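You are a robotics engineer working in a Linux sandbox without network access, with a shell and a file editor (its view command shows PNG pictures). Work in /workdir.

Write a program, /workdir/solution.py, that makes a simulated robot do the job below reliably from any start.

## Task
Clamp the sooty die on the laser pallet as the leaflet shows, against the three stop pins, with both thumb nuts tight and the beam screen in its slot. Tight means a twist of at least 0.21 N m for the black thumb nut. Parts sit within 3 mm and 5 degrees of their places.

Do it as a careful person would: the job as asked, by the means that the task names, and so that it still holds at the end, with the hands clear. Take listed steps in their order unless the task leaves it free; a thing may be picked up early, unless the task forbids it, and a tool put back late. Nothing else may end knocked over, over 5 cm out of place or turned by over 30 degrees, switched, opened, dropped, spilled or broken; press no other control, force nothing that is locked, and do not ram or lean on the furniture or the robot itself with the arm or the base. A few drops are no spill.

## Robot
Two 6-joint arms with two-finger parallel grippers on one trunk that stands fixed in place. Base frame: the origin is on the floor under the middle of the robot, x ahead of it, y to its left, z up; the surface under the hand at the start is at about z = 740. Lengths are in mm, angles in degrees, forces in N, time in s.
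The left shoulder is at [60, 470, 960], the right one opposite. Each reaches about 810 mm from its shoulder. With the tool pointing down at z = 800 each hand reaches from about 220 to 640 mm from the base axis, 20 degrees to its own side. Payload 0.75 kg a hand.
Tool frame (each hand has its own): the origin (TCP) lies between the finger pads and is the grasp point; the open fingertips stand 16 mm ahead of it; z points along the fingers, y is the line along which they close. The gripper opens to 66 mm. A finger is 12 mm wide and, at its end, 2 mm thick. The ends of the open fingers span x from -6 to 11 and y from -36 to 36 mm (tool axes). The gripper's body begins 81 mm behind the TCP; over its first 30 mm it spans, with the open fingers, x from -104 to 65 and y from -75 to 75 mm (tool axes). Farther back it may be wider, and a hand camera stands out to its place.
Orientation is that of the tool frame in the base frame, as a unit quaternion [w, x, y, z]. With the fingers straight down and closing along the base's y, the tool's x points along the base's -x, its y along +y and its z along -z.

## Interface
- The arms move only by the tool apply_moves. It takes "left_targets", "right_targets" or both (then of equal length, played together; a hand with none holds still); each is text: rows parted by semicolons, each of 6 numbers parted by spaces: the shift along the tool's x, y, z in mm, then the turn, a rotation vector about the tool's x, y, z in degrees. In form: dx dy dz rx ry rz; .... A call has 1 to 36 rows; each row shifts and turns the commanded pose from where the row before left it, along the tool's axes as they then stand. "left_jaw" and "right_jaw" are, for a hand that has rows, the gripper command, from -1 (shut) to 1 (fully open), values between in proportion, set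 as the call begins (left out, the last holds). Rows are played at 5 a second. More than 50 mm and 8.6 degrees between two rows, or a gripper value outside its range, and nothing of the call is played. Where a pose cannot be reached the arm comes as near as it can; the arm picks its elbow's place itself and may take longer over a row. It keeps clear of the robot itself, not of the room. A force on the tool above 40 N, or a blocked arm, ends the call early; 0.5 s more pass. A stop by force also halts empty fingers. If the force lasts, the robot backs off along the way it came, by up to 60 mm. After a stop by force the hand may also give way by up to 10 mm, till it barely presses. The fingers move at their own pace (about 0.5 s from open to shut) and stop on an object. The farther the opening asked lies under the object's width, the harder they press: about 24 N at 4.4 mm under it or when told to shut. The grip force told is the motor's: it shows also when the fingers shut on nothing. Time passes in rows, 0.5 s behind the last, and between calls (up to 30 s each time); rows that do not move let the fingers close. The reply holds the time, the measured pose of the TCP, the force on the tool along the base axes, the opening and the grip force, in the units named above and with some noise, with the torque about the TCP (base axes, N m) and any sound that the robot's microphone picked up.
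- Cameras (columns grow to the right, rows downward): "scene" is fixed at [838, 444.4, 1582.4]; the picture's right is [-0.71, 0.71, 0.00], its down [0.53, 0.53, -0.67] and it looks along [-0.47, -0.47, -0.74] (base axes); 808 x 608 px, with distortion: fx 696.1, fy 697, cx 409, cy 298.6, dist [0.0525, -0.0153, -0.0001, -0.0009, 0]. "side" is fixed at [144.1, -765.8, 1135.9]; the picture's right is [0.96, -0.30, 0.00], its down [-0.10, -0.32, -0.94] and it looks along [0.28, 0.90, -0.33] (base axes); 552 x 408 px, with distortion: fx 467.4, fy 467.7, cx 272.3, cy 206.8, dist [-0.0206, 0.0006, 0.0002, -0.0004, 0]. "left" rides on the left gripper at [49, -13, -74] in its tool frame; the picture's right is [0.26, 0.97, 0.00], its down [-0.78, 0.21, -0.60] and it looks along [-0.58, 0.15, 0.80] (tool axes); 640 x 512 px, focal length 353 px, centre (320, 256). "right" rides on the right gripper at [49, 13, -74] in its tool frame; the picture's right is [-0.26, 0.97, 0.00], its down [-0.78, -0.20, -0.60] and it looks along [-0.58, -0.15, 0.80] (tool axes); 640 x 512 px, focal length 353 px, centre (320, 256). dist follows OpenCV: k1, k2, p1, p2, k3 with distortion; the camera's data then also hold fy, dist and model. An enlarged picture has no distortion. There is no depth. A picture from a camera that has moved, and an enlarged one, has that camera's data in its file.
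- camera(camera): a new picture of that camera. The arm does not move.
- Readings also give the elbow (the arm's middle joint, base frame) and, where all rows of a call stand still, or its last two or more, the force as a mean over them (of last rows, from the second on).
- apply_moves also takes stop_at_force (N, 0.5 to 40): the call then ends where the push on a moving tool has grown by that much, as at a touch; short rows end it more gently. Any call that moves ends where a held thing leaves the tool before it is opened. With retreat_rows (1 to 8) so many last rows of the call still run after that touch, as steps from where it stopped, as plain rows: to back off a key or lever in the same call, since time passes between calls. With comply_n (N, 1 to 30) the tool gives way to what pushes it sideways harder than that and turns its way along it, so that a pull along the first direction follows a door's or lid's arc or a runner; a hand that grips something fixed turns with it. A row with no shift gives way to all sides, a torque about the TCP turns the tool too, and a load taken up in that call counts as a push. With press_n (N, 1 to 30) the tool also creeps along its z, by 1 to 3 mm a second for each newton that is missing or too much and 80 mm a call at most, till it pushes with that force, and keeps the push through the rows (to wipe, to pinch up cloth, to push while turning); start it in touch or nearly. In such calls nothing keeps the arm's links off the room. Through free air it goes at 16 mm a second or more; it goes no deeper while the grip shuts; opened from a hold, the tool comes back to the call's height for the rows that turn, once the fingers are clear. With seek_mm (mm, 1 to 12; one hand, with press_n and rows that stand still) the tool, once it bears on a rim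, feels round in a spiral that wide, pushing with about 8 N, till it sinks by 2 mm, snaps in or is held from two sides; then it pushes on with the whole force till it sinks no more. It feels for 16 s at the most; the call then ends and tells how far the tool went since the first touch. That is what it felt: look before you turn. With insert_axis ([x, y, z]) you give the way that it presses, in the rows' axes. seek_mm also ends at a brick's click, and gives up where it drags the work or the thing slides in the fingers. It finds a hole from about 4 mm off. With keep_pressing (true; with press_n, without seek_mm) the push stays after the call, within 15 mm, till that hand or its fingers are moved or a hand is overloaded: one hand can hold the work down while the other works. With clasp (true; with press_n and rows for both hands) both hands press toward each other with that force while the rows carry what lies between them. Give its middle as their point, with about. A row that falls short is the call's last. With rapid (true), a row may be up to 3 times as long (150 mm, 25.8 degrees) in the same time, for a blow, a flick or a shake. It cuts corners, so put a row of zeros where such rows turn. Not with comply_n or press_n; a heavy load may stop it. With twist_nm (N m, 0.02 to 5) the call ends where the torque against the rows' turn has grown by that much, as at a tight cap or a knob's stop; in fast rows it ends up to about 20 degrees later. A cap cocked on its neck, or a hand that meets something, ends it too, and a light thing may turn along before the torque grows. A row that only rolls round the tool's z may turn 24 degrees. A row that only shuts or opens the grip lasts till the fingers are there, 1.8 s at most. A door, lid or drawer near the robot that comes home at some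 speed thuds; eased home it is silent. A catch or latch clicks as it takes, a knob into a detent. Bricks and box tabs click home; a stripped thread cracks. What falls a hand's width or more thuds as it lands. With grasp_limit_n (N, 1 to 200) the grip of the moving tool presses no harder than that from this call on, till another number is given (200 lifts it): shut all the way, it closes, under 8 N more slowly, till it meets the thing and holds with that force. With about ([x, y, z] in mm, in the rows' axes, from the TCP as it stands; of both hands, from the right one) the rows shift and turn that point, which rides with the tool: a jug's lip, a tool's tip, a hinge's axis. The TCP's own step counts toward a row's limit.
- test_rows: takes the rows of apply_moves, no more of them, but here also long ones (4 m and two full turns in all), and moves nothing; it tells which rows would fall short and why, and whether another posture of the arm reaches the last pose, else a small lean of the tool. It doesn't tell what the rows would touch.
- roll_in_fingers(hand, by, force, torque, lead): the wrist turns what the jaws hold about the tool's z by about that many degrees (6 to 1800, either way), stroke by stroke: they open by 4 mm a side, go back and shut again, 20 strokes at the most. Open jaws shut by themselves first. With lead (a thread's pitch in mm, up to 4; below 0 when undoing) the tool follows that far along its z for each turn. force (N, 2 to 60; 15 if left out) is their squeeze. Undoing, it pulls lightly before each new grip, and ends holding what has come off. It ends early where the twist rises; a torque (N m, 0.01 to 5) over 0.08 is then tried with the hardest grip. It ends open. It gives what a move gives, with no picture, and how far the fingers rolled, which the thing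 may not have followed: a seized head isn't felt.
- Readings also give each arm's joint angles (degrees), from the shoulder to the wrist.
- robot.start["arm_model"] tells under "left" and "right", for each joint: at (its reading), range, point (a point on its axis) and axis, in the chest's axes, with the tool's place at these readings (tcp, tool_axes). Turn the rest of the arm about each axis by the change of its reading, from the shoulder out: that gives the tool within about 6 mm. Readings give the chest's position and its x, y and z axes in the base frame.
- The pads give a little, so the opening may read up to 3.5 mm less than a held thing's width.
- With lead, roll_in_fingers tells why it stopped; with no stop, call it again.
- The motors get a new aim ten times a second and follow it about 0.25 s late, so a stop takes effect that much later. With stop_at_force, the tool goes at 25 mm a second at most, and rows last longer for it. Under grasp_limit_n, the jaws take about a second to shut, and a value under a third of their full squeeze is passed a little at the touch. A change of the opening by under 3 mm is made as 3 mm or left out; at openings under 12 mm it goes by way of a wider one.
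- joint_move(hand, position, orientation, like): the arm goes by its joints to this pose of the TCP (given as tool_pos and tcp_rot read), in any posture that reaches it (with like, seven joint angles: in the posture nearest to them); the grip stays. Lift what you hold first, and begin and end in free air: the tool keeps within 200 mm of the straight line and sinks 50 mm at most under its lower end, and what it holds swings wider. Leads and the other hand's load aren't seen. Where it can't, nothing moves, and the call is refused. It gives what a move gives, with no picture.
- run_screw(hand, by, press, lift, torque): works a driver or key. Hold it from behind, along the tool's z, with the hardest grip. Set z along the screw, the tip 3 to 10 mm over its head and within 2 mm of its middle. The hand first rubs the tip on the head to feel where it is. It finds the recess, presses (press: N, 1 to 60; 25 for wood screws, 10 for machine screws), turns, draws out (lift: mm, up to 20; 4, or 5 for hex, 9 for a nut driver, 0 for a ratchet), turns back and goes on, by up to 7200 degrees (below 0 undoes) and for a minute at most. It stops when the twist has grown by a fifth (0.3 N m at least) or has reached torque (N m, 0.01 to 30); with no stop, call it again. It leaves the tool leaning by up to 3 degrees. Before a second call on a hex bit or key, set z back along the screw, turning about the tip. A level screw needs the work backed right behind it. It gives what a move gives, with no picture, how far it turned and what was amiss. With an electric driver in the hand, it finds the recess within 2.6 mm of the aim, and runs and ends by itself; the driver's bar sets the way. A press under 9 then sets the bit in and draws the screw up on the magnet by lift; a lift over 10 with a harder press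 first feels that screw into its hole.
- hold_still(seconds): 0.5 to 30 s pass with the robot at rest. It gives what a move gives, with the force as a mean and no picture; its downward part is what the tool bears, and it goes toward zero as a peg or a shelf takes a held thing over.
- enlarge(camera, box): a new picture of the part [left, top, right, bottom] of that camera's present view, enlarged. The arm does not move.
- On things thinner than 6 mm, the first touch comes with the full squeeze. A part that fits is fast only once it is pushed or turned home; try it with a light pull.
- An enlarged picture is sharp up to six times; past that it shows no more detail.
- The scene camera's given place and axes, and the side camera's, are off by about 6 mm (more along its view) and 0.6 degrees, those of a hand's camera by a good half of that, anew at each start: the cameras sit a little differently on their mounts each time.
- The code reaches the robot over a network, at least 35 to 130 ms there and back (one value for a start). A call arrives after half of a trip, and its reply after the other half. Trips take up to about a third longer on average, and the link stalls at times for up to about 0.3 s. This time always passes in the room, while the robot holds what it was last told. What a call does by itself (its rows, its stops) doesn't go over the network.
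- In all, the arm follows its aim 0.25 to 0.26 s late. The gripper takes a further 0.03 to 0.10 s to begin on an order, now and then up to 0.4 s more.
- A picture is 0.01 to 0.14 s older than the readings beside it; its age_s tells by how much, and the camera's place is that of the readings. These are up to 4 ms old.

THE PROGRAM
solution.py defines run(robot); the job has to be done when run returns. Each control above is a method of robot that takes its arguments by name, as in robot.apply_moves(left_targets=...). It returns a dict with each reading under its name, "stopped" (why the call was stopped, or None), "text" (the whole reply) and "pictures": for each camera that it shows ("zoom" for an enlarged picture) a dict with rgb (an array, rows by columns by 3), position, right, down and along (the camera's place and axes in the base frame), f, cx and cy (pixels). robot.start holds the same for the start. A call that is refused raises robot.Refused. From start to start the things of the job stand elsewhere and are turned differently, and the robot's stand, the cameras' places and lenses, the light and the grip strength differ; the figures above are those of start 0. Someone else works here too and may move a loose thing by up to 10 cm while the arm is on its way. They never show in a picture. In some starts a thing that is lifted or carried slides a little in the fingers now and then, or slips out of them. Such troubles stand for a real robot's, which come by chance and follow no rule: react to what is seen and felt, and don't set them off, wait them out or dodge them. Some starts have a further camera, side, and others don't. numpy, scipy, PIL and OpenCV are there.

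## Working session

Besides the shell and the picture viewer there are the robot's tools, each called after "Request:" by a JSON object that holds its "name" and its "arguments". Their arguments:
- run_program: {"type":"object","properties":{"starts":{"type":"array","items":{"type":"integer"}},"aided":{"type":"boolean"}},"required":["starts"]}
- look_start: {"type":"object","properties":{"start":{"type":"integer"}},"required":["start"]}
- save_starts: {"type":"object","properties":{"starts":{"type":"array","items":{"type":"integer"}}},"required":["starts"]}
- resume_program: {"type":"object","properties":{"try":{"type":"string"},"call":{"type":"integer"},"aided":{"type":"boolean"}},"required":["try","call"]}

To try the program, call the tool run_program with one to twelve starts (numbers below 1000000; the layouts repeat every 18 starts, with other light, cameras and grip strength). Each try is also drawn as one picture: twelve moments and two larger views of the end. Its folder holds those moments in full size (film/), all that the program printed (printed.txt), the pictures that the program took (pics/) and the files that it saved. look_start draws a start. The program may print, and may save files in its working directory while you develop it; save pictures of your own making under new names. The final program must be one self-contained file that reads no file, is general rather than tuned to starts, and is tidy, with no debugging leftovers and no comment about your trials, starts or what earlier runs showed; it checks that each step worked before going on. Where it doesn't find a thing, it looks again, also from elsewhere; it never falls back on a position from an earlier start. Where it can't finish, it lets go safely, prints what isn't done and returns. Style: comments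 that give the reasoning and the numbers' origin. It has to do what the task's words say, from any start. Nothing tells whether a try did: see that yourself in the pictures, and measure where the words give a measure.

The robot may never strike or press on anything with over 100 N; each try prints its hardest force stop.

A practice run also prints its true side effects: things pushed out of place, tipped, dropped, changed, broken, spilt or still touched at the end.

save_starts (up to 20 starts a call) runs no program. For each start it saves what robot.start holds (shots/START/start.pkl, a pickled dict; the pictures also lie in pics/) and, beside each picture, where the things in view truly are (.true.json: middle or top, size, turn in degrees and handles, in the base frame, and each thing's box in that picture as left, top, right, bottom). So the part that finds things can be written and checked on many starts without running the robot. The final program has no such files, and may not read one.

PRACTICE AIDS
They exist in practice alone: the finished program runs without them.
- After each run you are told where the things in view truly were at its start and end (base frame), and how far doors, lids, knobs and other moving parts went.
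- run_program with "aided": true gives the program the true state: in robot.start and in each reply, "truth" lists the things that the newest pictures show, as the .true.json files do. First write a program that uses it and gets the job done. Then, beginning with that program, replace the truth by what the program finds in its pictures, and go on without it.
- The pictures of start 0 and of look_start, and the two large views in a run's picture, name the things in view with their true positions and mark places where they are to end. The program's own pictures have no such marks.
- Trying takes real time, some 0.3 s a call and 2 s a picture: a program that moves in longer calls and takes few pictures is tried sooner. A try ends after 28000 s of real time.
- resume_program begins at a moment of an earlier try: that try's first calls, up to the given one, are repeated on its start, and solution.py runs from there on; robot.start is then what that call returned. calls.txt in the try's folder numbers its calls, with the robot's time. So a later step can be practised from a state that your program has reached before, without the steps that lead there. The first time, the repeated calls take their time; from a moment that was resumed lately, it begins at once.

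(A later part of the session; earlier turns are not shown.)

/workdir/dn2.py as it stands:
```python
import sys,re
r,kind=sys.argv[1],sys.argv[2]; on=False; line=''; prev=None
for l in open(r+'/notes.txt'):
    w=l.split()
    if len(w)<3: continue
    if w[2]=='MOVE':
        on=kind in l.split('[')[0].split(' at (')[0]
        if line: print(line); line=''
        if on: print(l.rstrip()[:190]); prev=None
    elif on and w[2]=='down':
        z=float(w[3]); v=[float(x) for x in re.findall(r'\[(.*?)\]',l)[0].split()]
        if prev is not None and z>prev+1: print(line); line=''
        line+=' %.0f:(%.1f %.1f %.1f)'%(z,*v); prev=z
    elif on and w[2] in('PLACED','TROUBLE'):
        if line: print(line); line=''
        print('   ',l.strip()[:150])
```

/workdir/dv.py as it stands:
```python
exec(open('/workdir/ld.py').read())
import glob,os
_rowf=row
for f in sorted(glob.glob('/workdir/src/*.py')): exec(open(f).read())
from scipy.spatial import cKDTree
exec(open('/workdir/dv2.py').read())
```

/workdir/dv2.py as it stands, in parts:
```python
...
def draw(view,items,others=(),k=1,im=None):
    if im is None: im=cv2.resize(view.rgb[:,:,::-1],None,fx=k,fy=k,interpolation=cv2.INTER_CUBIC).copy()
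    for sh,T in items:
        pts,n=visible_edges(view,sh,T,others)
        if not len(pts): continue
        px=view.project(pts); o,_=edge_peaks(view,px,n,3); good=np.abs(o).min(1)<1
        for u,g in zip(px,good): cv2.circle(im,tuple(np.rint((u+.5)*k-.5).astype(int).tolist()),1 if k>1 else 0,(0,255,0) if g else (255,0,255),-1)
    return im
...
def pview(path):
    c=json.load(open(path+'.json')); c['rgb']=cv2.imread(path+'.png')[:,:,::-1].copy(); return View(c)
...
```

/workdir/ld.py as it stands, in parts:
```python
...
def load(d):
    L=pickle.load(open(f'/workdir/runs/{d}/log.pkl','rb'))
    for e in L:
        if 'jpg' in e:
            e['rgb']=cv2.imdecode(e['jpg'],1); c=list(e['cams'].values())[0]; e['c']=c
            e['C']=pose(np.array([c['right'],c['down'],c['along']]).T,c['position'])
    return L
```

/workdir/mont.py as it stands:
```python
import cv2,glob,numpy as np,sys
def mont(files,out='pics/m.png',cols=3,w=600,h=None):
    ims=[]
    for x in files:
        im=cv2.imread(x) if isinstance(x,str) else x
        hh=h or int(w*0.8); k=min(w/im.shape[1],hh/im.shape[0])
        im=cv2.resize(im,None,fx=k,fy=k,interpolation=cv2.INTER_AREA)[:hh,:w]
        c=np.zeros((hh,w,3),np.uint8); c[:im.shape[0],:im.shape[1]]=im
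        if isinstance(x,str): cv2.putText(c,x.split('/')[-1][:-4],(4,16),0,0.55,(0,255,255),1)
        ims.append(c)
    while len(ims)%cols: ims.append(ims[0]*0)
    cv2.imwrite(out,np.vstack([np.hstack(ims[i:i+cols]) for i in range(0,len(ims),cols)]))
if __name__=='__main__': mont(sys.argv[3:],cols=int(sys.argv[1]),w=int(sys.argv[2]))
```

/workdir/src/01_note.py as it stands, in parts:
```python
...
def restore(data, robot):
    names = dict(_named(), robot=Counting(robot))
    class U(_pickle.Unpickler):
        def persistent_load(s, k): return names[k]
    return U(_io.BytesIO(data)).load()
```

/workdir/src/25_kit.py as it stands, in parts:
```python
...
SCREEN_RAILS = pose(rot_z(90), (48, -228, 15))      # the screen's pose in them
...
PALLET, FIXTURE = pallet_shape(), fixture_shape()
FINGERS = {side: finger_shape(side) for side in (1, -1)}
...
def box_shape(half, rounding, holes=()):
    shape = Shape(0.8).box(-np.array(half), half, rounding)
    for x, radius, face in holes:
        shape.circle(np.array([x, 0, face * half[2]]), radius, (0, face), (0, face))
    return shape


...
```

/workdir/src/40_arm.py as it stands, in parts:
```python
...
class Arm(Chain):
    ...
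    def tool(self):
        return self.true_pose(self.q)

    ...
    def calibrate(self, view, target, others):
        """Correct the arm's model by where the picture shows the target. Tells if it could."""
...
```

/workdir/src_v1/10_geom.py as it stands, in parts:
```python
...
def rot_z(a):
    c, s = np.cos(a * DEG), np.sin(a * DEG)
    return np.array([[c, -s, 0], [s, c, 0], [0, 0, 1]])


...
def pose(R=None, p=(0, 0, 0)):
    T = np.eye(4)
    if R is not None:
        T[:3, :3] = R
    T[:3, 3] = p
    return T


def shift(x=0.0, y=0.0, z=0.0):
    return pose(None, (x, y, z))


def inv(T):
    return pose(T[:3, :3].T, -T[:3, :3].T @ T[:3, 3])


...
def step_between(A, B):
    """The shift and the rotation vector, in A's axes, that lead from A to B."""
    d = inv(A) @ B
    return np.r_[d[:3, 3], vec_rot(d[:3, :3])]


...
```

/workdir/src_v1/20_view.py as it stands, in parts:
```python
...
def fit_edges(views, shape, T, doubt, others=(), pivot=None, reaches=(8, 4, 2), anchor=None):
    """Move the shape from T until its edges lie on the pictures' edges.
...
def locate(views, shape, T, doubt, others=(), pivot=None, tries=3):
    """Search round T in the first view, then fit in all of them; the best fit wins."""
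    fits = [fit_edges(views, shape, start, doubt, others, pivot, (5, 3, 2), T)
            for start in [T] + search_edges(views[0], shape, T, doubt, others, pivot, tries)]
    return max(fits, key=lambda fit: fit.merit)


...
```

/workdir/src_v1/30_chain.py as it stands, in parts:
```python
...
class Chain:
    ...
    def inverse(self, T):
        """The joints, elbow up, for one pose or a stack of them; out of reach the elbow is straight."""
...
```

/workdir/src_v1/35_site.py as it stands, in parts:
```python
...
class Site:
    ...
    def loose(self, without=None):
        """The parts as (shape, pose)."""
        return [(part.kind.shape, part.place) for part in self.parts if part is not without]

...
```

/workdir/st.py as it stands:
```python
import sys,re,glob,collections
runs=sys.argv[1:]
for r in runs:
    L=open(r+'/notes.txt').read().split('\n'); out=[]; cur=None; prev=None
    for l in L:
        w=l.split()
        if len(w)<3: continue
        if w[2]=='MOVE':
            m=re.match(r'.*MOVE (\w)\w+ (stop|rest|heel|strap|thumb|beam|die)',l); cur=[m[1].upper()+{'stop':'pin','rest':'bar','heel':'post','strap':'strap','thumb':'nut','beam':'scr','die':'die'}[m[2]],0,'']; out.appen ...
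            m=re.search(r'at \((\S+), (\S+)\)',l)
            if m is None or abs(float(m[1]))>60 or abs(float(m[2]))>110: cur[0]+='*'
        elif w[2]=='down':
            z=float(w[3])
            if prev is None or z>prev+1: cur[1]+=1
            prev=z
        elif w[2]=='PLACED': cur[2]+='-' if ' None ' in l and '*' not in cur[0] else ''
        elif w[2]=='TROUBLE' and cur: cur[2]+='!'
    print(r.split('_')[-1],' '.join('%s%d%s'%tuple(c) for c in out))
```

```bash
cd /workdir; grep -B1 -A1 joint_move runs/017_start0/calls.txt | tail -28; for s in 3 8 13 12 0 2 7; do echo == $s; awk '/MOVE.*beam screen/{p=1} p' runs/016_start$s/notes.txt | grep -E "MOVE|measure|shut|PLACED|TROUB" | cut -c12-200 | head -14; done
```

```text
--
1118 1803.1 s apply_moves
1119 1803.9 s joint_move
1120 1806.6 s apply_moves
--
1142 1837.2 s apply_moves
1143 1838.0 s joint_move
1144 1840.7 s apply_moves
--
1174 1874.3 s apply_moves
1175 1875.1 s joint_move
1176 1879.8 s apply_moves
--
1179 1895.6 s apply_moves
1180 1896.4 s joint_move
1181 1901.0 s apply_moves
--
1184 1916.6 s apply_moves
1185 1917.4 s joint_move
1186 1922.1 s apply_moves
--
1189 1937.6 s apply_moves
1190 1938.4 s joint_move
1191 1943.0 s apply_moves
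--
1194 1958.6 s apply_moves
1195 1959.4 s joint_move
1196 1964.1 s apply_moves
== 3
MOVE right beam screen 3.08 the beam screen at (52, 0) on the pallet [  47.86 -228.66   14.67] [ 23.49  32.57  97.04  39.49  43.47 -93.53] [ 44.7   57.56  46.45  24.27  54.96 -54.83]
measure beam screen 0.89 255 [-5.69  0.64  5.7   0.02  1.89 -0.41] [  47.24 -234.36   20.37]
TROUBLE the beam screen lies otherwise than thought
MOVE right beam screen 3.88 the beam screen at (52, 0) on the pallet [  47.24 -234.36   20.37] [ 22.99  31.46  97.99  39.38  43.73 -93.34] [ 44.76  57.63  46.38  24.25  54.93 -54.7 ]
measure beam screen 0.89 256 [ 0.56 -0.24  0.68 -0.15  0.89  0.11] [  47.49 -233.8    21.05]
measure beam screen 0.89 306 [-0.83  0.35 -1.7   0.05  0.45 -0.1 ] [  47.14 -234.63   19.35]
shut 5.20 [1.78 0.44 0.06]
measure beam screen 0.99 239 [ 6.51  0.03 -3.21 -1.87  0.28 -0.79] [52.15  5.89 44.04]
measure beam screen 0.78 121 [-0.01 -0.26  0.01  2.26  0.02  0.55] [52.27  5.45 43.82]
measure beam screen 0.97 257 [ 1.29 -0.01  5.9  -1.1  -6.6   0.37] [52.01  1.29 28.9 ]
PLACED beam screen None [ 1.29 -0.01  5.9  -1.1  -6.6   0.37]
MOVE left beam screen 0.63 the beam screen at (52, 0) on the pallet [52.01  1.29 28.9 ] [ 41.01  51.76  51.34   5.84  75.38 -51.3 ] [ 38.78  48.92  58.44  12.37  67.99 -56.28]
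measure beam screen 0.89 229 [ 0.07 -0.39 -0.33  1.21  0.81 -0.6 ] [52.4   1.4  28.59]
TROUBLE the beam screen lies otherwise than thought
== 8
MOVE left beam screen 6.72 the beam screen at (52, 0) on the pallet [  47.96 -228.63   14.67] [ 44.31  61.5   43.79  37.9   51.21 -64.31] [  22.91   35.84   93.44   54.79   48.25 -104.95]
measure beam screen 0.98 242 [ 6.81  0.25  4.68  0.16 -1.73  0.25] [  47.68 -221.82   19.35]
TROUBLE the beam screen lies otherwise than thought
MOVE left beam screen 5.86 the beam screen at (52, 0) on the pallet [  47.68 -221.82   19.35] [ 44.95  61.05  39.74  25.44  59.9  -54.39] [ 24.62  34.35  91.39  39.16  48.48 -91.01]
measure beam screen 0.91 322 [-1.4   0.36  0.42  0.12 -0.6  -0.16] [  47.34 -223.22   19.77]
measure beam screen 0.88 312 [ 1.83  0.38 -1.56  0.14 -0.48  0.12] [  46.95 -221.39   18.21]
shut 5.30 [-8.25  7.64 -0.26]
measure beam screen 0.88 290 [ 4.69  0.05  4.97  0.4  -1.13 -1.95] [51.1  -4.59 55.17]
measure beam screen 0.69 133 [-0.   -2.25 -0.01  0.46  0.01 -2.48] [50.08 -4.5  56.42]
measure beam screen 0.98 291 [ 4.16  0.01 -7.85  0.99 -8.98  0.09] [49.28 -2.44 38.37]
measure beam screen 0.86 138 [-0.06  0.44 -0.01  0.22  0.01 -0.68] [49.96 -2.33 38.45]
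measure beam screen 0.88 297 [ 0.26 -0.    1.84 -0.8  -2.26  1.41] [52.41  1.84 53.72]
measure beam screen 0.90 191 [-0.05 -2.15  0.06 -1.02 -0.02 -1.9 ] [50.29  1.82 54.1 ]
measure beam screen 0.70 236 [-0.72  0.03  0.74  0.11 -0.22 -0.59] [51.78  2.06 53.26]
== 13
MOVE right beam screen 4.08 the beam screen at (52, 0) on the pallet [  47.89 -228.7    14.67] [  22.34   35.33   96.74   53.01   47.01 -106.51] [ 44.01  58.19  49.28  35.48  49.94 -64.67]
measure beam screen 0.85 215 [-0.48 -0.33  0.16 -0.03 -0.28  0.14] [  48.21 -229.18   14.83]
measure beam screen 0.91 234 [-4.81  1.18  1.63 -0.21  0.4  -0.52] [  47.06 -233.99   16.3 ]
TROUBLE the beam screen lies otherwise than thought
MOVE right beam screen 4.34 the beam screen at (52, 0) on the pallet [  47.06 -233.99   14.67] [  20.28   34.27   98.91   53.31   47.6  -108.47] [ 43.06  55.82  53.99  37.07  48.77 -67.45]
measure beam screen 0.98 265 [-3.62  0.19  4.49 -0.01  1.44 -0.08] [  46.86 -237.61   19.16]
TROUBLE the beam screen lies otherwise than thought
MOVE right beam screen 4.13 the beam screen at (52, 0) on the pallet [  46.86 -237.61   19.16] [  21.76   34.23   97.83   52.84   47.28 -106.25] [ 44.2   58.74  48.14  35.1   50.39 -63.89]
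measure beam screen 0.98 242 [ 0.22 -0.16  0.32 -0.12  1.52 -0.02] [  47.01 -237.39   19.47]
measure beam screen 0.91 246 [-0.02  0.34 -1.57 -0.43  0.04  0.01] [  46.68 -237.41   17.91]
shut 5.30 [ 1.21  0.31 -0.34]
measure beam screen 0.64 213 [ 7.46  0.06  2.57 -1.41  0.1  -0.76] [52.93  4.53 55.2 ]
measure beam screen 0.67 145 [-0.07 -0.67  0.02  1.03 -0.02  1.79] [53.33  4.34 54.42]
measure beam screen 0.85 235 [-0.67 -0.    0.27 -1.36  0.35 -0.29] [52.82 -2.62 50.08]
== 12
MOVE right beam screen 15.74 None [  47.66 -228.96   14.67] [  11.32   48.36   70.68   43.73   62.63 -101.75] [ 42.73  23.05  92.49  41.17  45.28 -73.95]
measure beam screen 0.96 206 [-5.77  0.25  4.66  0.32  1.46 -0.3 ] [  47.41 -234.73   19.33]
TROUBLE the beam screen lies otherwise than thought
MOVE right beam screen 15.87 None [  47.41 -234.73   19.33] [  10.72   47.46   71.54   43.73   62.87 -101.88] [ 42.74  23.08  92.48  41.19  45.27 -73.95]
measure beam screen 0.92 195 [ 0.55 -0.14  0.49  0.27  0.75  0.26] [  47.55 -234.18   19.82]
measure beam screen 0.81 220 [-0.05  0.84 -0.33 -0.13 -1.55  0.76] [  46.71 -234.23   19.49]
shut 5.50 [-2.53 -0.13 -0.06]
measure beam screen 0.85 291 [-0.    0.05 -4.87  0.53  0.3   0.1 ] [-142.3   -30.32  122.29]
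measure beam screen 0.80 169 [-0.05  0.63  0.01 -0.37  0.02 -1.22] [-143.27  -30.09  122.65]
MOVE left beam screen 6.45 the beam screen at (52, 0) on the pallet [-141.36  -29.16  131.19] [ 38.96  22.06  99.1   63.09  43.81 -94.6 ] [ 24.41  61.8   46.94  53.99  61.77 -90.17]
measure beam screen 0.93 156 [ 4.51  0.01 -0.19 -0.3   0.69  0.82] [-141.38  -24.65  131.01]
measure beam screen 0.81 217 [ 4.09  0.46 -0.59  0.44 -0.44  0.73] [-141.83  -25.08  130.6 ]
shut 5.20 [-0.87  0.1   0.01]
measure beam screen 0.99 298 [-1.47  0.03  2.46  0.59 -0.14 -0.12] [51.07  3.55 51.96]
== 0
MOVE right beam screen 1.74 the beam screen at (52, 0) on the pallet [  48.47 -228.52   14.67] [ 42.99  52.97  54.09 -14.32  86.74 135.17] [ 43.02  54.41  49.61  16.42  63.07 -52.64]
measure beam screen 0.95 335 [ 3.34 -0.02  3.79 -0.11 -1.14 -0.76] [  48.45 -225.18   18.46]
TROUBLE the beam screen lies otherwise than thought
MOVE right beam screen 2.73 the beam screen at (52, 0) on the pallet [  48.45 -225.18   18.46] [ 23.    33.02  95.22  39.74  46.51 -93.4 ] [ 43.88  58.    45.39  25.48  57.55 -56.2 ]
measure beam screen 0.85 168 [-2.    0.62  0.55 -0.3   0.53 -0.12] [  47.83 -227.18   19.01]
measure beam screen 0.88 202 [-3.3   0.33 -0.64 -0.71  0.24  0.14] [  47.49 -230.47   18.37]
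shut 5.50 [-1.95 -0.73 -0.31]
measure beam screen 0.95 169 [ 1.73  0.01 -1.39 -1.02 -0.   -0.14] [52.84  1.15 49.59]
measure beam screen 0.66 109 [-0.01  0.41  0.07  0.9   0.05  0.04] [52.45  1.97 51.41]
measure beam screen 0.99 290 [ 0.52 -0.01 -1.02 -0.83 -0.08  0.3 ] [52.01  0.52 21.98]
PLACED beam screen the beam screen at (52, 0) on the pallet [ 0.52 -0.01 -1.02 -0.83 -0.08  0.3 ]
== 2
MOVE right beam screen 1.99 the beam screen at (52, 0) on the pallet [  47.55 -228.98   14.67] [ 14.53  35.27  88.52  21.78  53.27 -88.22] [ 37.22  55.94  46.95  14.86  65.38 -57.03]
measure beam screen 0.89 338 [-2.5  -0.44  1.45  0.47  1.06 -0.2 ] [  47.99 -231.48   16.12]
measure beam screen 0.85 322 [-1.52  0.2   1.19  0.37  0.92 -0.12] [  47.79 -233.     15.86]
shut 5.20 [-1.66 -0.14 -0.15]
measure beam screen 1.00 242 [ 4.11 -0.01  0.57 -1.68 -0.4   0.53] [53.7   0.75 52.4 ]
measure beam screen 0.80 152 [-0.04  0.75 -0.    2.04 -0.01  0.87] [53.48  1.55 53.  ]
measure beam screen 0.98 257 [ 0.37  0.   -0.52 -1.13  0.03  0.06] [52.    0.37 22.48]
PLACED beam screen the beam screen at (52, 0) on the pallet [ 0.37  0.   -0.52 -1.13  0.03  0.06]
== 7
MOVE right beam screen 4.31 the beam screen at (52, 0) on the pallet [  47.65 -228.96   14.67] [  11.     39.74   87.87   51.44   56.7  -112.61] [ 34.06  57.48  50.53  42.38  55.64 -78.09]
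measure beam screen 0.97 283 [-4.11  0.21  1.32  0.61  0.71 -0.23] [  47.44 -233.07   15.99]
TROUBLE the beam screen lies otherwise than thought
MOVE right beam screen 4.41 the beam screen at (52, 0) on the pallet [  47.44 -233.07   14.67] [  10.6    39.41   88.26   51.49   56.58 -112.84] [ 34.09  57.62  50.16  42.25  55.74 -77.89]
measure beam screen 0.97 281 [-0.59 -0.17  1.56  0.59  0.7   0.01] [  47.61 -233.66   16.23]
measure beam screen 0.81 262 [-1.79  0.29  0.85  0.3   0.12 -0.06] [  47.32 -235.45   15.52]
shut 5.40 [-0.93 -0.07  0.01]
measure beam screen 1.00 244 [ 2.45 -0.   -1.18 -1.39 -0.04  0.24] [51.38  2.46 51.46]
measure beam screen 0.76 182 [-0.02  0.16  0.01  1.26  0.01 -0.65] [51.25  2.13 51.08]
measure beam screen 1.00 255 [ 1.33 -0.    1.29 -1.21 -1.65  0.22] [52.03 -0.14 52.36]
measure beam screen 0.68 161 [ 0.    0.14  0.03  0.92 -0.01  0.09] [51.75 -0.14 52.48]
measure beam screen 1.00 289 [ 1.17  0.   -1.65 -1.55  0.85  0.28] [52.    1.17 21.35]
PLACED beam screen the beam screen at (52, 0) on the pallet [ 1.17  0.   -1.65 -1.55  0.85  0.28]
```

```bash
cd /workdir; python st.py runs/016_start{0,1,2,3,4,7,8,11,12,13,15,17}; python dn2.py runs/016_start8 "rest bar" | cut -c1-330 | head -40; python dn2.py runs/016_start3 "beam screen" | cut -c1-330 | head; python dn2.py runs/016_start13 "beam screen" | cut -c1-330 | head -14
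```

```text
start0 Lpin1 Lpin1 Lpin1 Lbar1 Lbar6! Lbar3 Rdie3- Ldie1- Ldie1- Ldie1- Ldie1 Lpost1 Lpost1 Lstrap1 Rstrap1 Lnut1 Lnut1 Rscr0! Rscr1
start1 Lpin1 Lpin1 Lpin2 Lbar1 Lbar1 Ldie5! Ldie0! Ldie1- Ldie1- Ldie1 Lpost1 Lpost1 Lstrap1 Rstrap1 Lnut1 Lnut0! Lnut0! Lnut1!!
start2 Lpin1 Lpin2 Lpin*0! Lpin1 Lbar2 Lbar*1 Lbar*1 Rbar5 Rdie1 Lpost1 Lpost*1 Rpost1 Rstrap1 Rstrap2 Lnut1 Rnut1! Rscr1
start3 Lpin1 Lpin2 Lpin1 Lbar3 Lbar1 Rdie*1 Ldie1 Lpost1 Lpost1 Lstrap1 Rstrap1 Lnut1 Lnut1 Rscr0! Rscr1- Lscr0! Lscr6! Lscr0! Lscr0! Lscr0! Lscr0! Lscr0! Lscr0!
start4 Lpin1 Lpin1 Lpin*1 Lpin1 Lbar1 Lbar6! Lbar6 Rdie*1 Ldie1- Ldie1- Ldie1- Ldie1- Ldie1- Ldie1- Ldie1- Ldie2- Ldie1- Ldie1- Ldie1- Ldie1- Ldie1- Ldie1- Ldie1-
start7 Lpin1 Lpin1 Lpin1 Lbar1 Lbar0! Lbar1 Rdie*0! Rdie*1 Ldie1- Ldie1- Ldie1- Ldie1- Ldie1- Ldie1- Ldie1- Ldie2- Ldie1- Ldie1- Ldie2 Lpost1 Lpost2 Lstrap1 Rstrap1 Lnut1 Lnut*1 Lnut1 Rscr0! Rscr2
start8 Lpin1 Lpin1 Lpin1 Lbar1 Lbar0! Lbar*1! Lbar*1 Lbar1 Rdie*1 Ldie1- Ldie1- Ldie1- Ldie1- Ldie1 Lpost1 Lpost1 Lstrap1 Lstrap1 Lnut1 Lnut1 Lscr0! Lscr5- Lscr0! Lscr1
start11 Lpin1 Lpin1 Lpin*1 Lpin1 Lbar1 Lbar6! Lbar2 Rdie1- Ldie1- Ldie1- Ldie1- Ldie1- Ldie1- Ldie1- Ldie1- Ldie1- Ldie1- Ldie1- Ldie1- Ldie1- Ldie1- Ldie1- Ldie1-
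start12 Lpin1 Lpin1 Lpin*1 Lpin1 Lbar2 Lbar1 Rdie*1 Ldie1- Ldie2 Lpost0!! Lpost1 Lpost*1 Rpost1 Rstrap*1 Lstrap1 Rstrap1 Lnut1 Rnut0! Rnut1 Rscr*0! Rscr*0 Lscr1!!!
start13 Lpin1 Lpin1 Lpin1 Lbar1 Lbar0! Lbar1 Rdie*1 Rdie1- Ldie1- Ldie1- Ldie1 Lpost2 Lpost*1 Rpost1 Lstrap1 Rstrap1 Lnut1 Lnut1!! Rscr0! Rscr0! Rscr5! Rscr0! Rscr0! Rscr0! Rscr0! Rscr0! Rscr0! Rscr0! Rscr0! Rscr0! Rscr0! Rscr0! Rscr0! Rscr0! Rscr*0! Rscr*0! Rscr*0!
start15 Lpin1 Lpin1 Lpin1 Lbar2 Lbar3 Rdie*1 Ldie1- Ldie1- Ldie1- Ldie1- Ldie1- Ldie1- Ldie1- Ldie1- Ldie1- Ldie1- Ldie1 Lpost1 Lpost2 Lstrap*1 Lstrap1 Rstrap1 Lnut1 Lnut2!!!
start17 Lpin1 Lpin*1 Rpin1 Lpin*0! Lpin2 Lbar6! Lbar2 Lbar*1 Rbar1 Rdie4 Lpost1 Lpost*1 Rpost1 Rstrap1 Rstrap1 Lnut1 Rnut1
  569   67 MOVE left rest bar 1.56 the rest bar at (0, 24) on the pallet [-63.25 329.75 -12.27] [ -3.83  13.23 138.26  26.97  23.89  42.9 ] [ 48.02  30.54 102.72 -24.59  36.    66.79]
 6:(2.7 0.6 5.2) 4:(2.3 -0.1 2.9) 2:(3.4 -0.5 3.2) 2:(1.0 -0.0 1.4) 2:(0.9 0.3 1.6) 1:(0.3 0.6 2.6) 1:(0.4 0.4 2.4) 1:(-0.0 0.5 2.4) -0:(0.2 0.4 1.2) -3:(-0.2 0.1 0.5) -6:(-0.1 -0.2 0.1)
    655   73 PLACED rest bar the rest bar at (0, 24) on the pallet [ 0.16 -0.03 -0.11  1.81  0.7   0.22]
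  656   73 MOVE left rest bar 0.50 the rest bar at (0, -24) on the pallet [  9.94 195.09  -9.62] [ 20.41  28.24 108.5    1.01  43.46 112.4 ] [44.22 44.13 73.51  1.45 62.52 43.17]
    672   75 TROUBLE the rest bar is not where it was
  687   79 MOVE left rest bar 12.69 the rest bar at (-15, 220) on the pallet [ -1.43 244.73 -13.26] [ 9.15 51.86 74.24  9.71 94.08  9.79] [  -5.42   32.38  119.13   61.34   54.66 -144.91]
 1:(-0.3 0.7 0.7) -1:(-1.4 0.6 -1.8)
    745   85 TROUBLE the rest bar is not where it was set down
  763   91 MOVE left rest bar 12.89 the rest bar at (-15, 220) on the pallet [-17.27 225.02 -12.75] [  -6.34   34.02  117.04   58.38   57.3  -141.36] [ -6.31  33.09 119.53  62.09  54.22  33.
 1:(-0.1 0.5 1.4) -1:(0.0 0.4 1.0) -3:(0.5 0.3 0.9) -6:(0.9 -0.1 0.8)
    832   97 PLACED rest bar None [-0.09 -0.41  0.17 -1.68 -0.76  0.07]
  833   97 MOVE left rest bar 0.52 the rest bar at (0, -24) on the pallet [-15.09 219.59  -9.62] [ 18.22  24.52 114.82   1.68  41.16  16.85] [44.17 43.83 73.46  1.51 62.88 43.1 ]
 6:(2.7 -1.9 7.8) 4:(2.4 -0.7 5.0) 2:(1.6 -0.1 2.8) 2:(0.5 0.6 0.7) 2:(0.4 0.4 1.6) 1:(-0.6 -0.6 5.1) 1:(-0.3 0.3 3.2) 1:(-0.4 0.4 2.8) -0:(-0.6 0.5 1.6) -3:(-0.2 -0.4 0.8) -6:(-0.2 -0.5 0.8)
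    908  101 PLACED rest bar the rest bar at (0, -24) on the pallet [-0.27 -0.21 -0.16  2.16  0.76 -0.14]
 2382  169 MOVE right beam screen 3.08 the beam screen at (52, 0) on the pallet [  47.86 -228.66   14.67] [ 23.49  32.57  97.04  39.49  43.47 -93.53] [ 44.7   57.56  46.45  24.27  54.96 -54.
    2394  170 TROUBLE the beam screen lies otherwise than thought
 2394  171 MOVE right beam screen 3.88 the beam screen at (52, 0) on the pallet [  47.24 -234.36   20.37] [ 22.99  31.46  97.99  39.38  43.73 -93.34] [ 44.76  57.63  46.38  24.25  54.93 -54.
 13:(-0.6 1.0 8.6) 11:(-0.7 1.2 8.9) 9:(0.2 2.5 7.6) 8:(-0.9 -0.0 3.2) 8:(-1.6 -2.4 3.4) 8:(-1.0 -4.1 8.0) 8:(-0.8 -4.2 6.7) 8:(-0.7 -4.1 6.9) 6:(-0.7 -2.4 5.0) 4:(-0.5 -2.1 4.5) 2:(-0.5 -2.0 4.5) -1:(0.3 -0.9 3.9) -4:(0.5 -2.2 0.7) -6:(0.9 -0.9 0.2)
    2472  177 PLACED beam screen None [ 1.29 -0.01  5.9  -1.1  -6.6   0.37]
 2472  177 MOVE left beam screen 0.63 the beam screen at (52, 0) on the pallet [52.01  1.29 28.9 ] [ 41.01  51.76  51.34   5.84  75.38 -51.3 ] [ 38.78  48.92  58.44  12.37  67.99 -56.28]
    2488  178 TROUBLE the beam screen lies otherwise than thought
 2488  179 MOVE left beam screen 0.52 the beam screen at (52, 0) on the pallet [50.73  9.65 38.45] [ 40.66  51.79  49.38   5.41  79.29 -51.44] [ 38.82  49.1   58.07  12.31  68.19 -56.26]
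 13:(0.6 4.2 13.7) 11:(2.1 2.6 13.6) 9:(1.6 3.1 13.0) 8:(1.7 2.0 11.5) 8:(2.0 -0.0 11.2) 8:(0.8 -3.6 10.9) 8:(1.6 -4.1 14.7)
 13:(0.8 2.8 12.6) 11:(1.2 2.7 12.2) 9:(1.3 2.5 12.2) 8:(2.4 0.7 12.3) 8:(3.0 -2.6 12.2) 8:(0.4 -4.0 9.0) 8:(0.8 -4.4 13.0) 8:(2.0 -5.5 15.8)
 2634  198 MOVE right beam screen 4.08 the beam screen at (52, 0) on the pallet [  47.89 -228.7    14.67] [  22.34   35.33   96.74   53.01   47.01 -106.51] [ 44.01  58.19  49.28  35.48  49.9
    2655  201 TROUBLE the beam screen lies otherwise than thought
 2655  201 MOVE right beam screen 4.34 the beam screen at (52, 0) on the pallet [  47.06 -233.99   14.67] [  20.28   34.27   98.91   53.31   47.6  -108.47] [ 43.06  55.82  53.99  37.07  48.7
    2663  202 TROUBLE the beam screen lies otherwise than thought
 2663  202 MOVE right beam screen 4.13 the beam screen at (52, 0) on the pallet [  46.86 -237.61   19.16] [  21.76   34.23   97.83   52.84   47.28 -106.25] [ 44.2   58.74  48.14  35.1   50.3
 13:(1.8 3.4 14.1) 11:(2.1 4.2 14.1) 9:(2.3 4.7 14.1) 8:(1.9 3.1 13.9) 8:(1.7 -1.3 14.0)
 13:(1.2 3.8 14.5) 11:(1.4 4.8 14.3) 9:(2.4 6.1 14.3) 8:(1.1 3.8 14.1)
 13:(1.2 4.8 14.0) 11:(1.5 5.1 14.0) 9:(1.5 5.3 13.9) 8:(0.2 3.0 14.0) 8:(-0.3 1.9 14.1)
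 13:(1.5 4.5 14.4) 11:(1.5 4.6 14.5) 9:(1.7 4.9 14.5) 9:(1.1 2.5 14.6)
 15:(2.8 3.3 17.1) 13:(2.8 3.7 17.1) 11:(2.9 3.8 17.1)
    2920  216 TROUBLE the beam screen is not seen in the fingers
 2923  216 MOVE right beam screen 4.84 the beam screen at (52, 0) on the pallet [52.83 -3.1  50.72] [ 42.13  50.27  61.7   45.34  41.73 -68.68] [ 43.06  55.09  57.14  42.51  43.36 -68.76]
    2960  219 TROUBLE the beam screen is not seen in the fingers
 2963  219 MOVE right beam screen 3.31 the beam screen at (52, 0) on the pallet [55.66 -2.58 58.83] [ 41.8   48.62  65.39  51.06  38.28 -70.9 ] [ 43.05  55.03  57.18  42.56  43.32 -68.72]
```

```bash
cd /workdir; python mont.py 3 640 $(ls runs/016_start3/s*beam_screen.jpg | head -6)
```

```text
(no output)
```

View /workdir/pics/m.png

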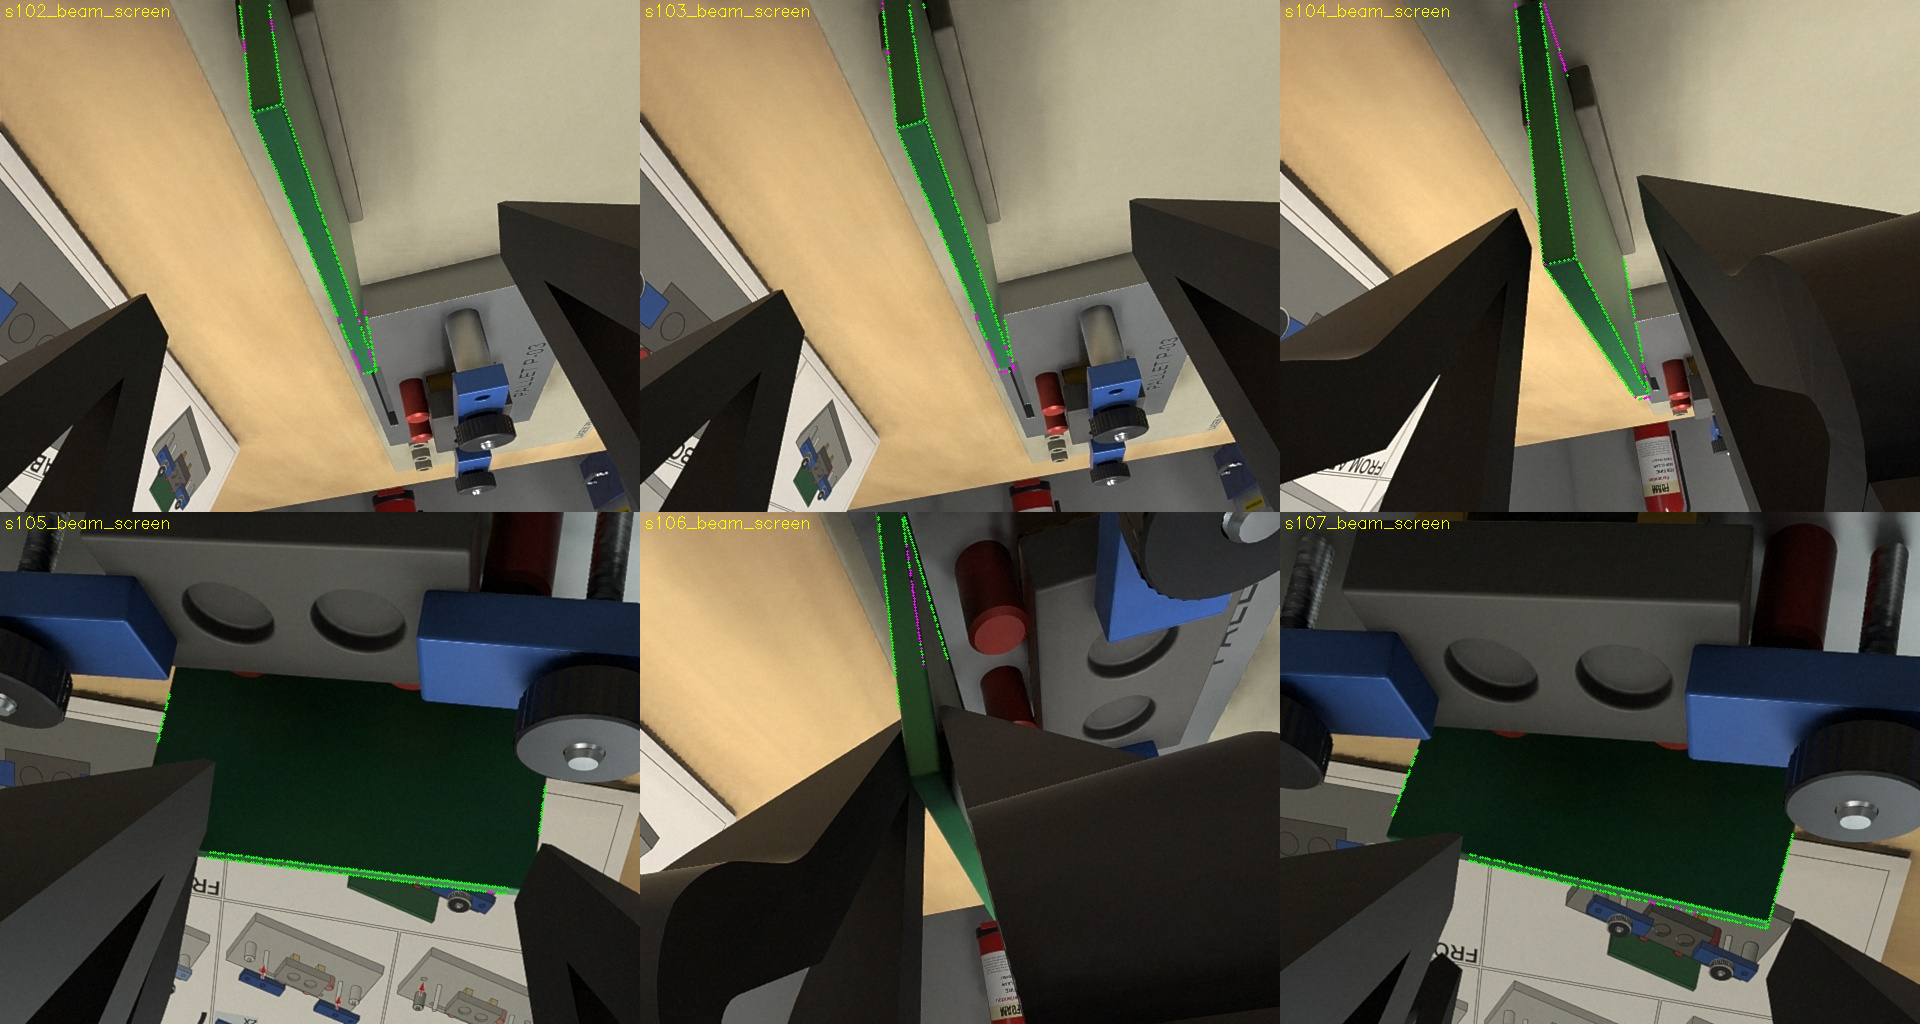

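```bash
cd /workdir; cat ld.py dv2.py | head -60; ls runs/016_start3/pics | awk -F_ '$1>815' | sort -n | head -12; cat runs/016_start3/pics/82*zoom.json | head -30 | tr -d '\n ' | cut -c1-600
```

```text
exec(open('/workdir/exp/base.py').read())
from mont import mont
np.set_printoptions(precision=2,suppress=True,linewidth=200)
def load(d):
    L=pickle.load(open(f'/workdir/runs/{d}/log.pkl','rb'))
    for e in L:
        if 'jpg' in e:
            e['rgb']=cv2.imdecode(e['jpg'],1); c=list(e['cams'].values())[0]; e['c']=c
            e['C']=pose(np.array([c['right'],c['down'],c['along']]).T,c['position'])
    return L
def mkview(e):
    p=dict(e['c']); p['rgb']=e['rgb']; return View(p)
def draw(view,items,others=(),k=1,im=None):
    if im is None: im=cv2.resize(view.rgb[:,:,::-1],None,fx=k,fy=k,interpolation=cv2.INTER_CUBIC).copy()
    for sh,T in items:
        pts,n=visible_edges(view,sh,T,others)
        if not len(pts): continue
        px=view.project(pts); o,_=edge_peaks(view,px,n,3); good=np.abs(o).min(1)<1
        for u,g in zip(px,good): cv2.circle(im,tuple(np.rint((u+.5)*k-.5).astype(int).tolist()),1 if k>1 else 0,(0,255,0) if g else (255,0,255),-1)
    return im
def bundle(factory,params,free,obs,iters=3,doubt=(3,3,3,2,2,2),reaches=(4,2,2),prior=1.0,R=3,gate=1.5):
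    """obs: list of [views, T, others]; refines params and poses"""
    params=dict(params)
    for it in range(iters):
        sh=factory(**params); shs=[factory(**{**params,k:params[k]+0.02}) for k in free]
        H=np.eye(len(free))/prior**2; g=np.zeros(len(free)); rs=[]
        for o in obs:
            views,T,others=o[:3]; dbt=o[3] if len(o)>3 else doubt
            f=fit_edges(views,sh,T,dbt,others,reaches=reaches); o[1]=T=f.pose; A=[];B=[];r=[]
            for v in views:
                pts,n=visible_edges(v,sh,T,others)
                if len(pts)<5: continue
                px=v.project(pts); off,st=edge_peaks(v,px,n,R); k=np.abs(off).argmin(1); off=off[np.arange(len(k)),k]; ok=np.abs(off)<gate
                pts,n,px,off=pts[ok],n[ok],px[ok],off[ok]
                if len(pts)<5: continue
                eye=apply(inv(T),v.camera[:3,3]); loc=apply(inv(T),pts); cols=[]
                for s2 in shs:
                    p2,_=s2.outline(eye); dd,j=cKDTree(p2).query(loc); cols.append(((v.project(apply(T,p2[j]))-px)*n).sum(1)/0.02*(dd<0.06))
                A.append(np.einsum('ni,nij->nj',n,pixel_jacobian(v,pts,T))); B.append(np.array(cols).T); r.append(off)
            if not A: continue
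            A,B,r=np.vstack(A),np.vstack(B),np.concatenate(r); w=1/np.sqrt(1+(r/(gate/4))**2)/np.sqrt(8)/.5; rs.append(r)
            A,B,r=A*w[:,None],B*w[:,None],r*w; Hi=np.linalg.inv(A.T@A+np.diag(np.array(dbt,float)**-2))
            H+=B.T@B-B.T@A@Hi@A.T@B; g+=B.T@r-B.T@A@Hi@A.T@r
        d=np.linalg.solve(H,g)
        for k,x in zip(free,d): params[k]+=x
        r=np.concatenate(rs)
    print('rms %.3f n %d'%(r.std(),len(r)),{k:round(float(params[k]),2) for k in free})
    print('sd',np.sqrt(np.diag(np.linalg.inv(H))).round(2))
    return params
MN={'left':pose(rot_vec([-31.06,-24.0,72.35]),[49,-13,-74]),'right':pose(rot_vec([-25.72,-33.28,100.83]),[49,13,-74])}
import json
def pview(path):
    c=json.load(open(path+'.json')); c['rgb']=cv2.imread(path+'.png')[:,:,::-1].copy(); return View(c)
import pickle
KN={'stop pin':PIN,'rest bar':BAR,'heel post':POST,'sooty die':DIE,'strap clamp':STRAP,'black thumb nut':NUT,'beam screen':SCREEN}
def survey(s):
    d=pickle.load(open(f'/workdir/runs/013_start{s}/survey.pkl','rb'))
    for e in d['log']:
        v=View(dict(rgb=cv2.imdecode(e['jpg'],1),f=e['f'],cx=e['centre'][0],cy=e['centre'][1],right=[1,0,0],down=[0,1,0],along=[0,0,1],position=[0,0,0]),e['camera'])
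        v.fingers=list(zip(FINGERS.values(),e['fingers'])); e['view']=v
816_zoom.json
816_zoom.png
824_zoom.json
824_zoom.png
833_zoom.json
833_zoom.png
844_zoom.json
844_zoom.png
856_left.json
856_left.png
858_zoom.json
858_zoom.png
{"position":[364.6,-36.4,885.4],"right":[-0.6955,0.7155,-0.0658],"down":[0.2892,0.3626,0.8859],"along":[0.6577,0.5972,-0.4591],"f":792.4,"cx":279.6,"cy":415.4,"age_s":0.044}
```

```bash
cd /workdir; cat > t50.py <<'E'
exec(open('dv.py').read())
import re
def base_of(s):
    tr=[t for f in glob.glob(f'shots/{s}/pics/*true.json') for t in json.load(open(f))]
    g=lambda n:[t for t in tr if t['name']==n][0]
    return g('beam screen')
ims=[]
for s,c in((3,817),(8,886),(0,976),(12,1213),(2,939),(13,928),(7,1492)):
    fs=sorted((int(os.path.basename(f).split('_')[0]),f[:-4]) for f in glob.glob(f'runs/016_start{s}/pics/*zoom.png'))
    f=[f for n,f in fs if n>c][0]; v=pview(f); t=base_of(s)
    T=pose(rot_z(t['yaw']),t['centre'])
    A=box_shape((60,3,35),1.1)
    fa=max((locate([v],A,T,(20,20,20,3,3,3),tries=4),),key=lambda f:f.merit)
    out=[]
    for r,th in((1.1,3),(0.6,3),(0.3,3),(0,3)):
        B=box_shape((60,th,35),r); fb=fit_edges([v],B,fa.pose,(8,8,8,4,4,4),reaches=(4,3,2,2,2))
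        out.append('%.1f: %s %.2f'%(r,step_between(fa.pose,fb.pose)[[0,2,4]],fb.share))
    print(s,fa.share,fa.count,*out)
E
python t50.py
```

```text
Traceback (most recent call last):
  File "/workdir/t50.py", line 10, in <module>
    f=[f for n,f in fs if n>c][0]; v=pview(f); t=base_of(s)
                                                 ~~~~~~~^^^
  File "/workdir/t50.py", line 6, in base_of
    return g('beam screen')
  File "/workdir/t50.py", line 5, in <lambda>
    g=lambda n:[t for t in tr if t['name']==n][0]
                                 ~^^^^^^^^
TypeError: string indices must be integers, not 'str'
```

```bash
cd /workdir; sed -i "s/for t in json.load(open(f))\]/for t in json.load(open(f))['things']]/" t50.py; python t50.py
```

```text
3 0.0 0 1.1: [0. 0. 0.] 0.00 0.6: [0. 0. 0.] 0.00 0.3: [0. 0. 0.] 0.00 0.0: [0. 0. 0.] 0.00
8 0.0 0 1.1: [0. 0. 0.] 0.00 0.6: [0. 0. 0.] 0.00 0.3: [0. 0. 0.] 0.00 0.0: [0. 0. 0.] 0.00
0 0.0 0 1.1: [0. 0. 0.] 0.00 0.6: [0. 0. 0.] 0.00 0.3: [0. 0. 0.] 0.00 0.0: [0. 0. 0.] 0.00
12 0.0 0 1.1: [0. 0. 0.] 0.00 0.6: [0. 0. 0.] 0.00 0.3: [0. 0. 0.] 0.00 0.0: [0. 0. 0.] 0.00
2 0.0 0 1.1: [0. 0. 0.] 0.00 0.6: [0. 0. 0.] 0.00 0.3: [0. 0. 0.] 0.00 0.0: [0. 0. 0.] 0.00
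13 0.0 0 1.1: [0. 0. 0.] 0.00 0.6: [0. 0. 0.] 0.00 0.3: [0. 0. 0.] 0.00 0.0: [0. 0. 0.] 0.00
7 0.0 0 1.1: [0. 0. 0.] 0.00 0.6: [0. 0. 0.] 0.00 0.3: [0. 0. 0.] 0.00 0.0: [0. 0. 0.] 0.00
```

```bash
cd /workdir; cat >> dv2.py <<'E'
class _R:
    start={}; Refused=Exception
def job_at(run,call):
    return restore(open(f'/workdir/runs/{run}/state%04d.pkl'%call,'rb').read(),_R())
def pics_after(run,c,end=10**9):
    return [(n,f) for n,f in sorted((int(os.path.basename(f).split('_')[0]),f[:-4]) for f in glob.glob(f'/workdir/runs/{run}/pics/*.png')) if c<n<end]
def view_for(a,f,opening=66):
    v=pview(f); v.q=a.q=a.inverse(v.stated@inv(a.stated_mount)); v.camera=a.tool@a.mount; a.opening=opening
    v.fingers=[(shape,inv(a.mount)@shift(y=side*opening/2)) for side,shape in FINGERS.items()]; return v
E
cat > t50.py <<'E'
exec(open('dv.py').read())
ims=[]
for s,c,h in((3,817,1),(8,886,0),(0,976,1),(12,1213,1),(2,939,1),(13,928,1),(7,1492,1)):
    run=f'016_start{s}'; job=job_at(run,c); a=job.hands[h]
    ps=pics_after(run,c); n,f=ps[0]; v=view_for(a,f); a.calibrate(v,FIXTURE,job.site.loose())
    n,f=[p for p in ps if 'zoom' in p[1]][0]; v=view_for(a,f)
    T=SCREEN_RAILS; out=[]
    for r,th in((1.1,3),(0.6,3),(0.3,3),(0,3)):
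        B=box_shape((60,th,35),r); fb=locate([v],B,T,(6,2,6,3,3,3),[(FIXTURE,np.eye(4))])
        out.append('%.1f: %s %.2f'%(r,step_between(T,fb.pose)[[0,1,2,4]],fb.share))
    print(s,*out)
    cv2.imwrite(f'pics/x{s}.png',draw(v,[(B,fb.pose)],[(FIXTURE,np.eye(4))]))
E
python t50.py; python mont.py 3 640 pics/x{3,8,0,12,2,13}.png
```

```text
3 1.1: [0. 0. 0. 0.] 0.00 0.6: [0. 0. 0. 0.] 0.00 0.3: [0. 0. 0. 0.] 0.00 0.0: [0. 0. 0. 0.] 0.00
8 1.1: [0. 0. 0. 0.] 0.00 0.6: [0. 0. 0. 0.] 0.00 0.3: [0. 0. 0. 0.] 0.00 0.0: [0. 0. 0. 0.] 0.00
0 1.1: [0. 0. 0. 0.] 0.00 0.6: [0. 0. 0. 0.] 0.00 0.3: [0. 0. 0. 0.] 0.00 0.0: [0. 0. 0. 0.] 0.00
12 1.1: [0. 0. 0. 0.] 0.00 0.6: [0. 0. 0. 0.] 0.00 0.3: [0. 0. 0. 0.] 0.00 0.0: [0. 0. 0. 0.] 0.00
2 1.1: [0. 0. 0. 0.] 0.00 0.6: [0. 0. 0. 0.] 0.00 0.3: [0. 0. 0. 0.] 0.00 0.0: [0. 0. 0. 0.] 0.00
13 1.1: [0. 0. 0. 0.] 0.00 0.6: [0. 0. 0. 0.] 0.00 0.3: [0. 0. 0. 0.] 0.00 0.0: [0. 0. 0. 0.] 0.00
7 1.1: [0. 0. 0. 0.] 0.00 0.6: [0. 0. 0. 0.] 0.00 0.3: [0. 0. 0. 0.] 0.00 0.0: [0. 0. 0. 0.] 0.00
```

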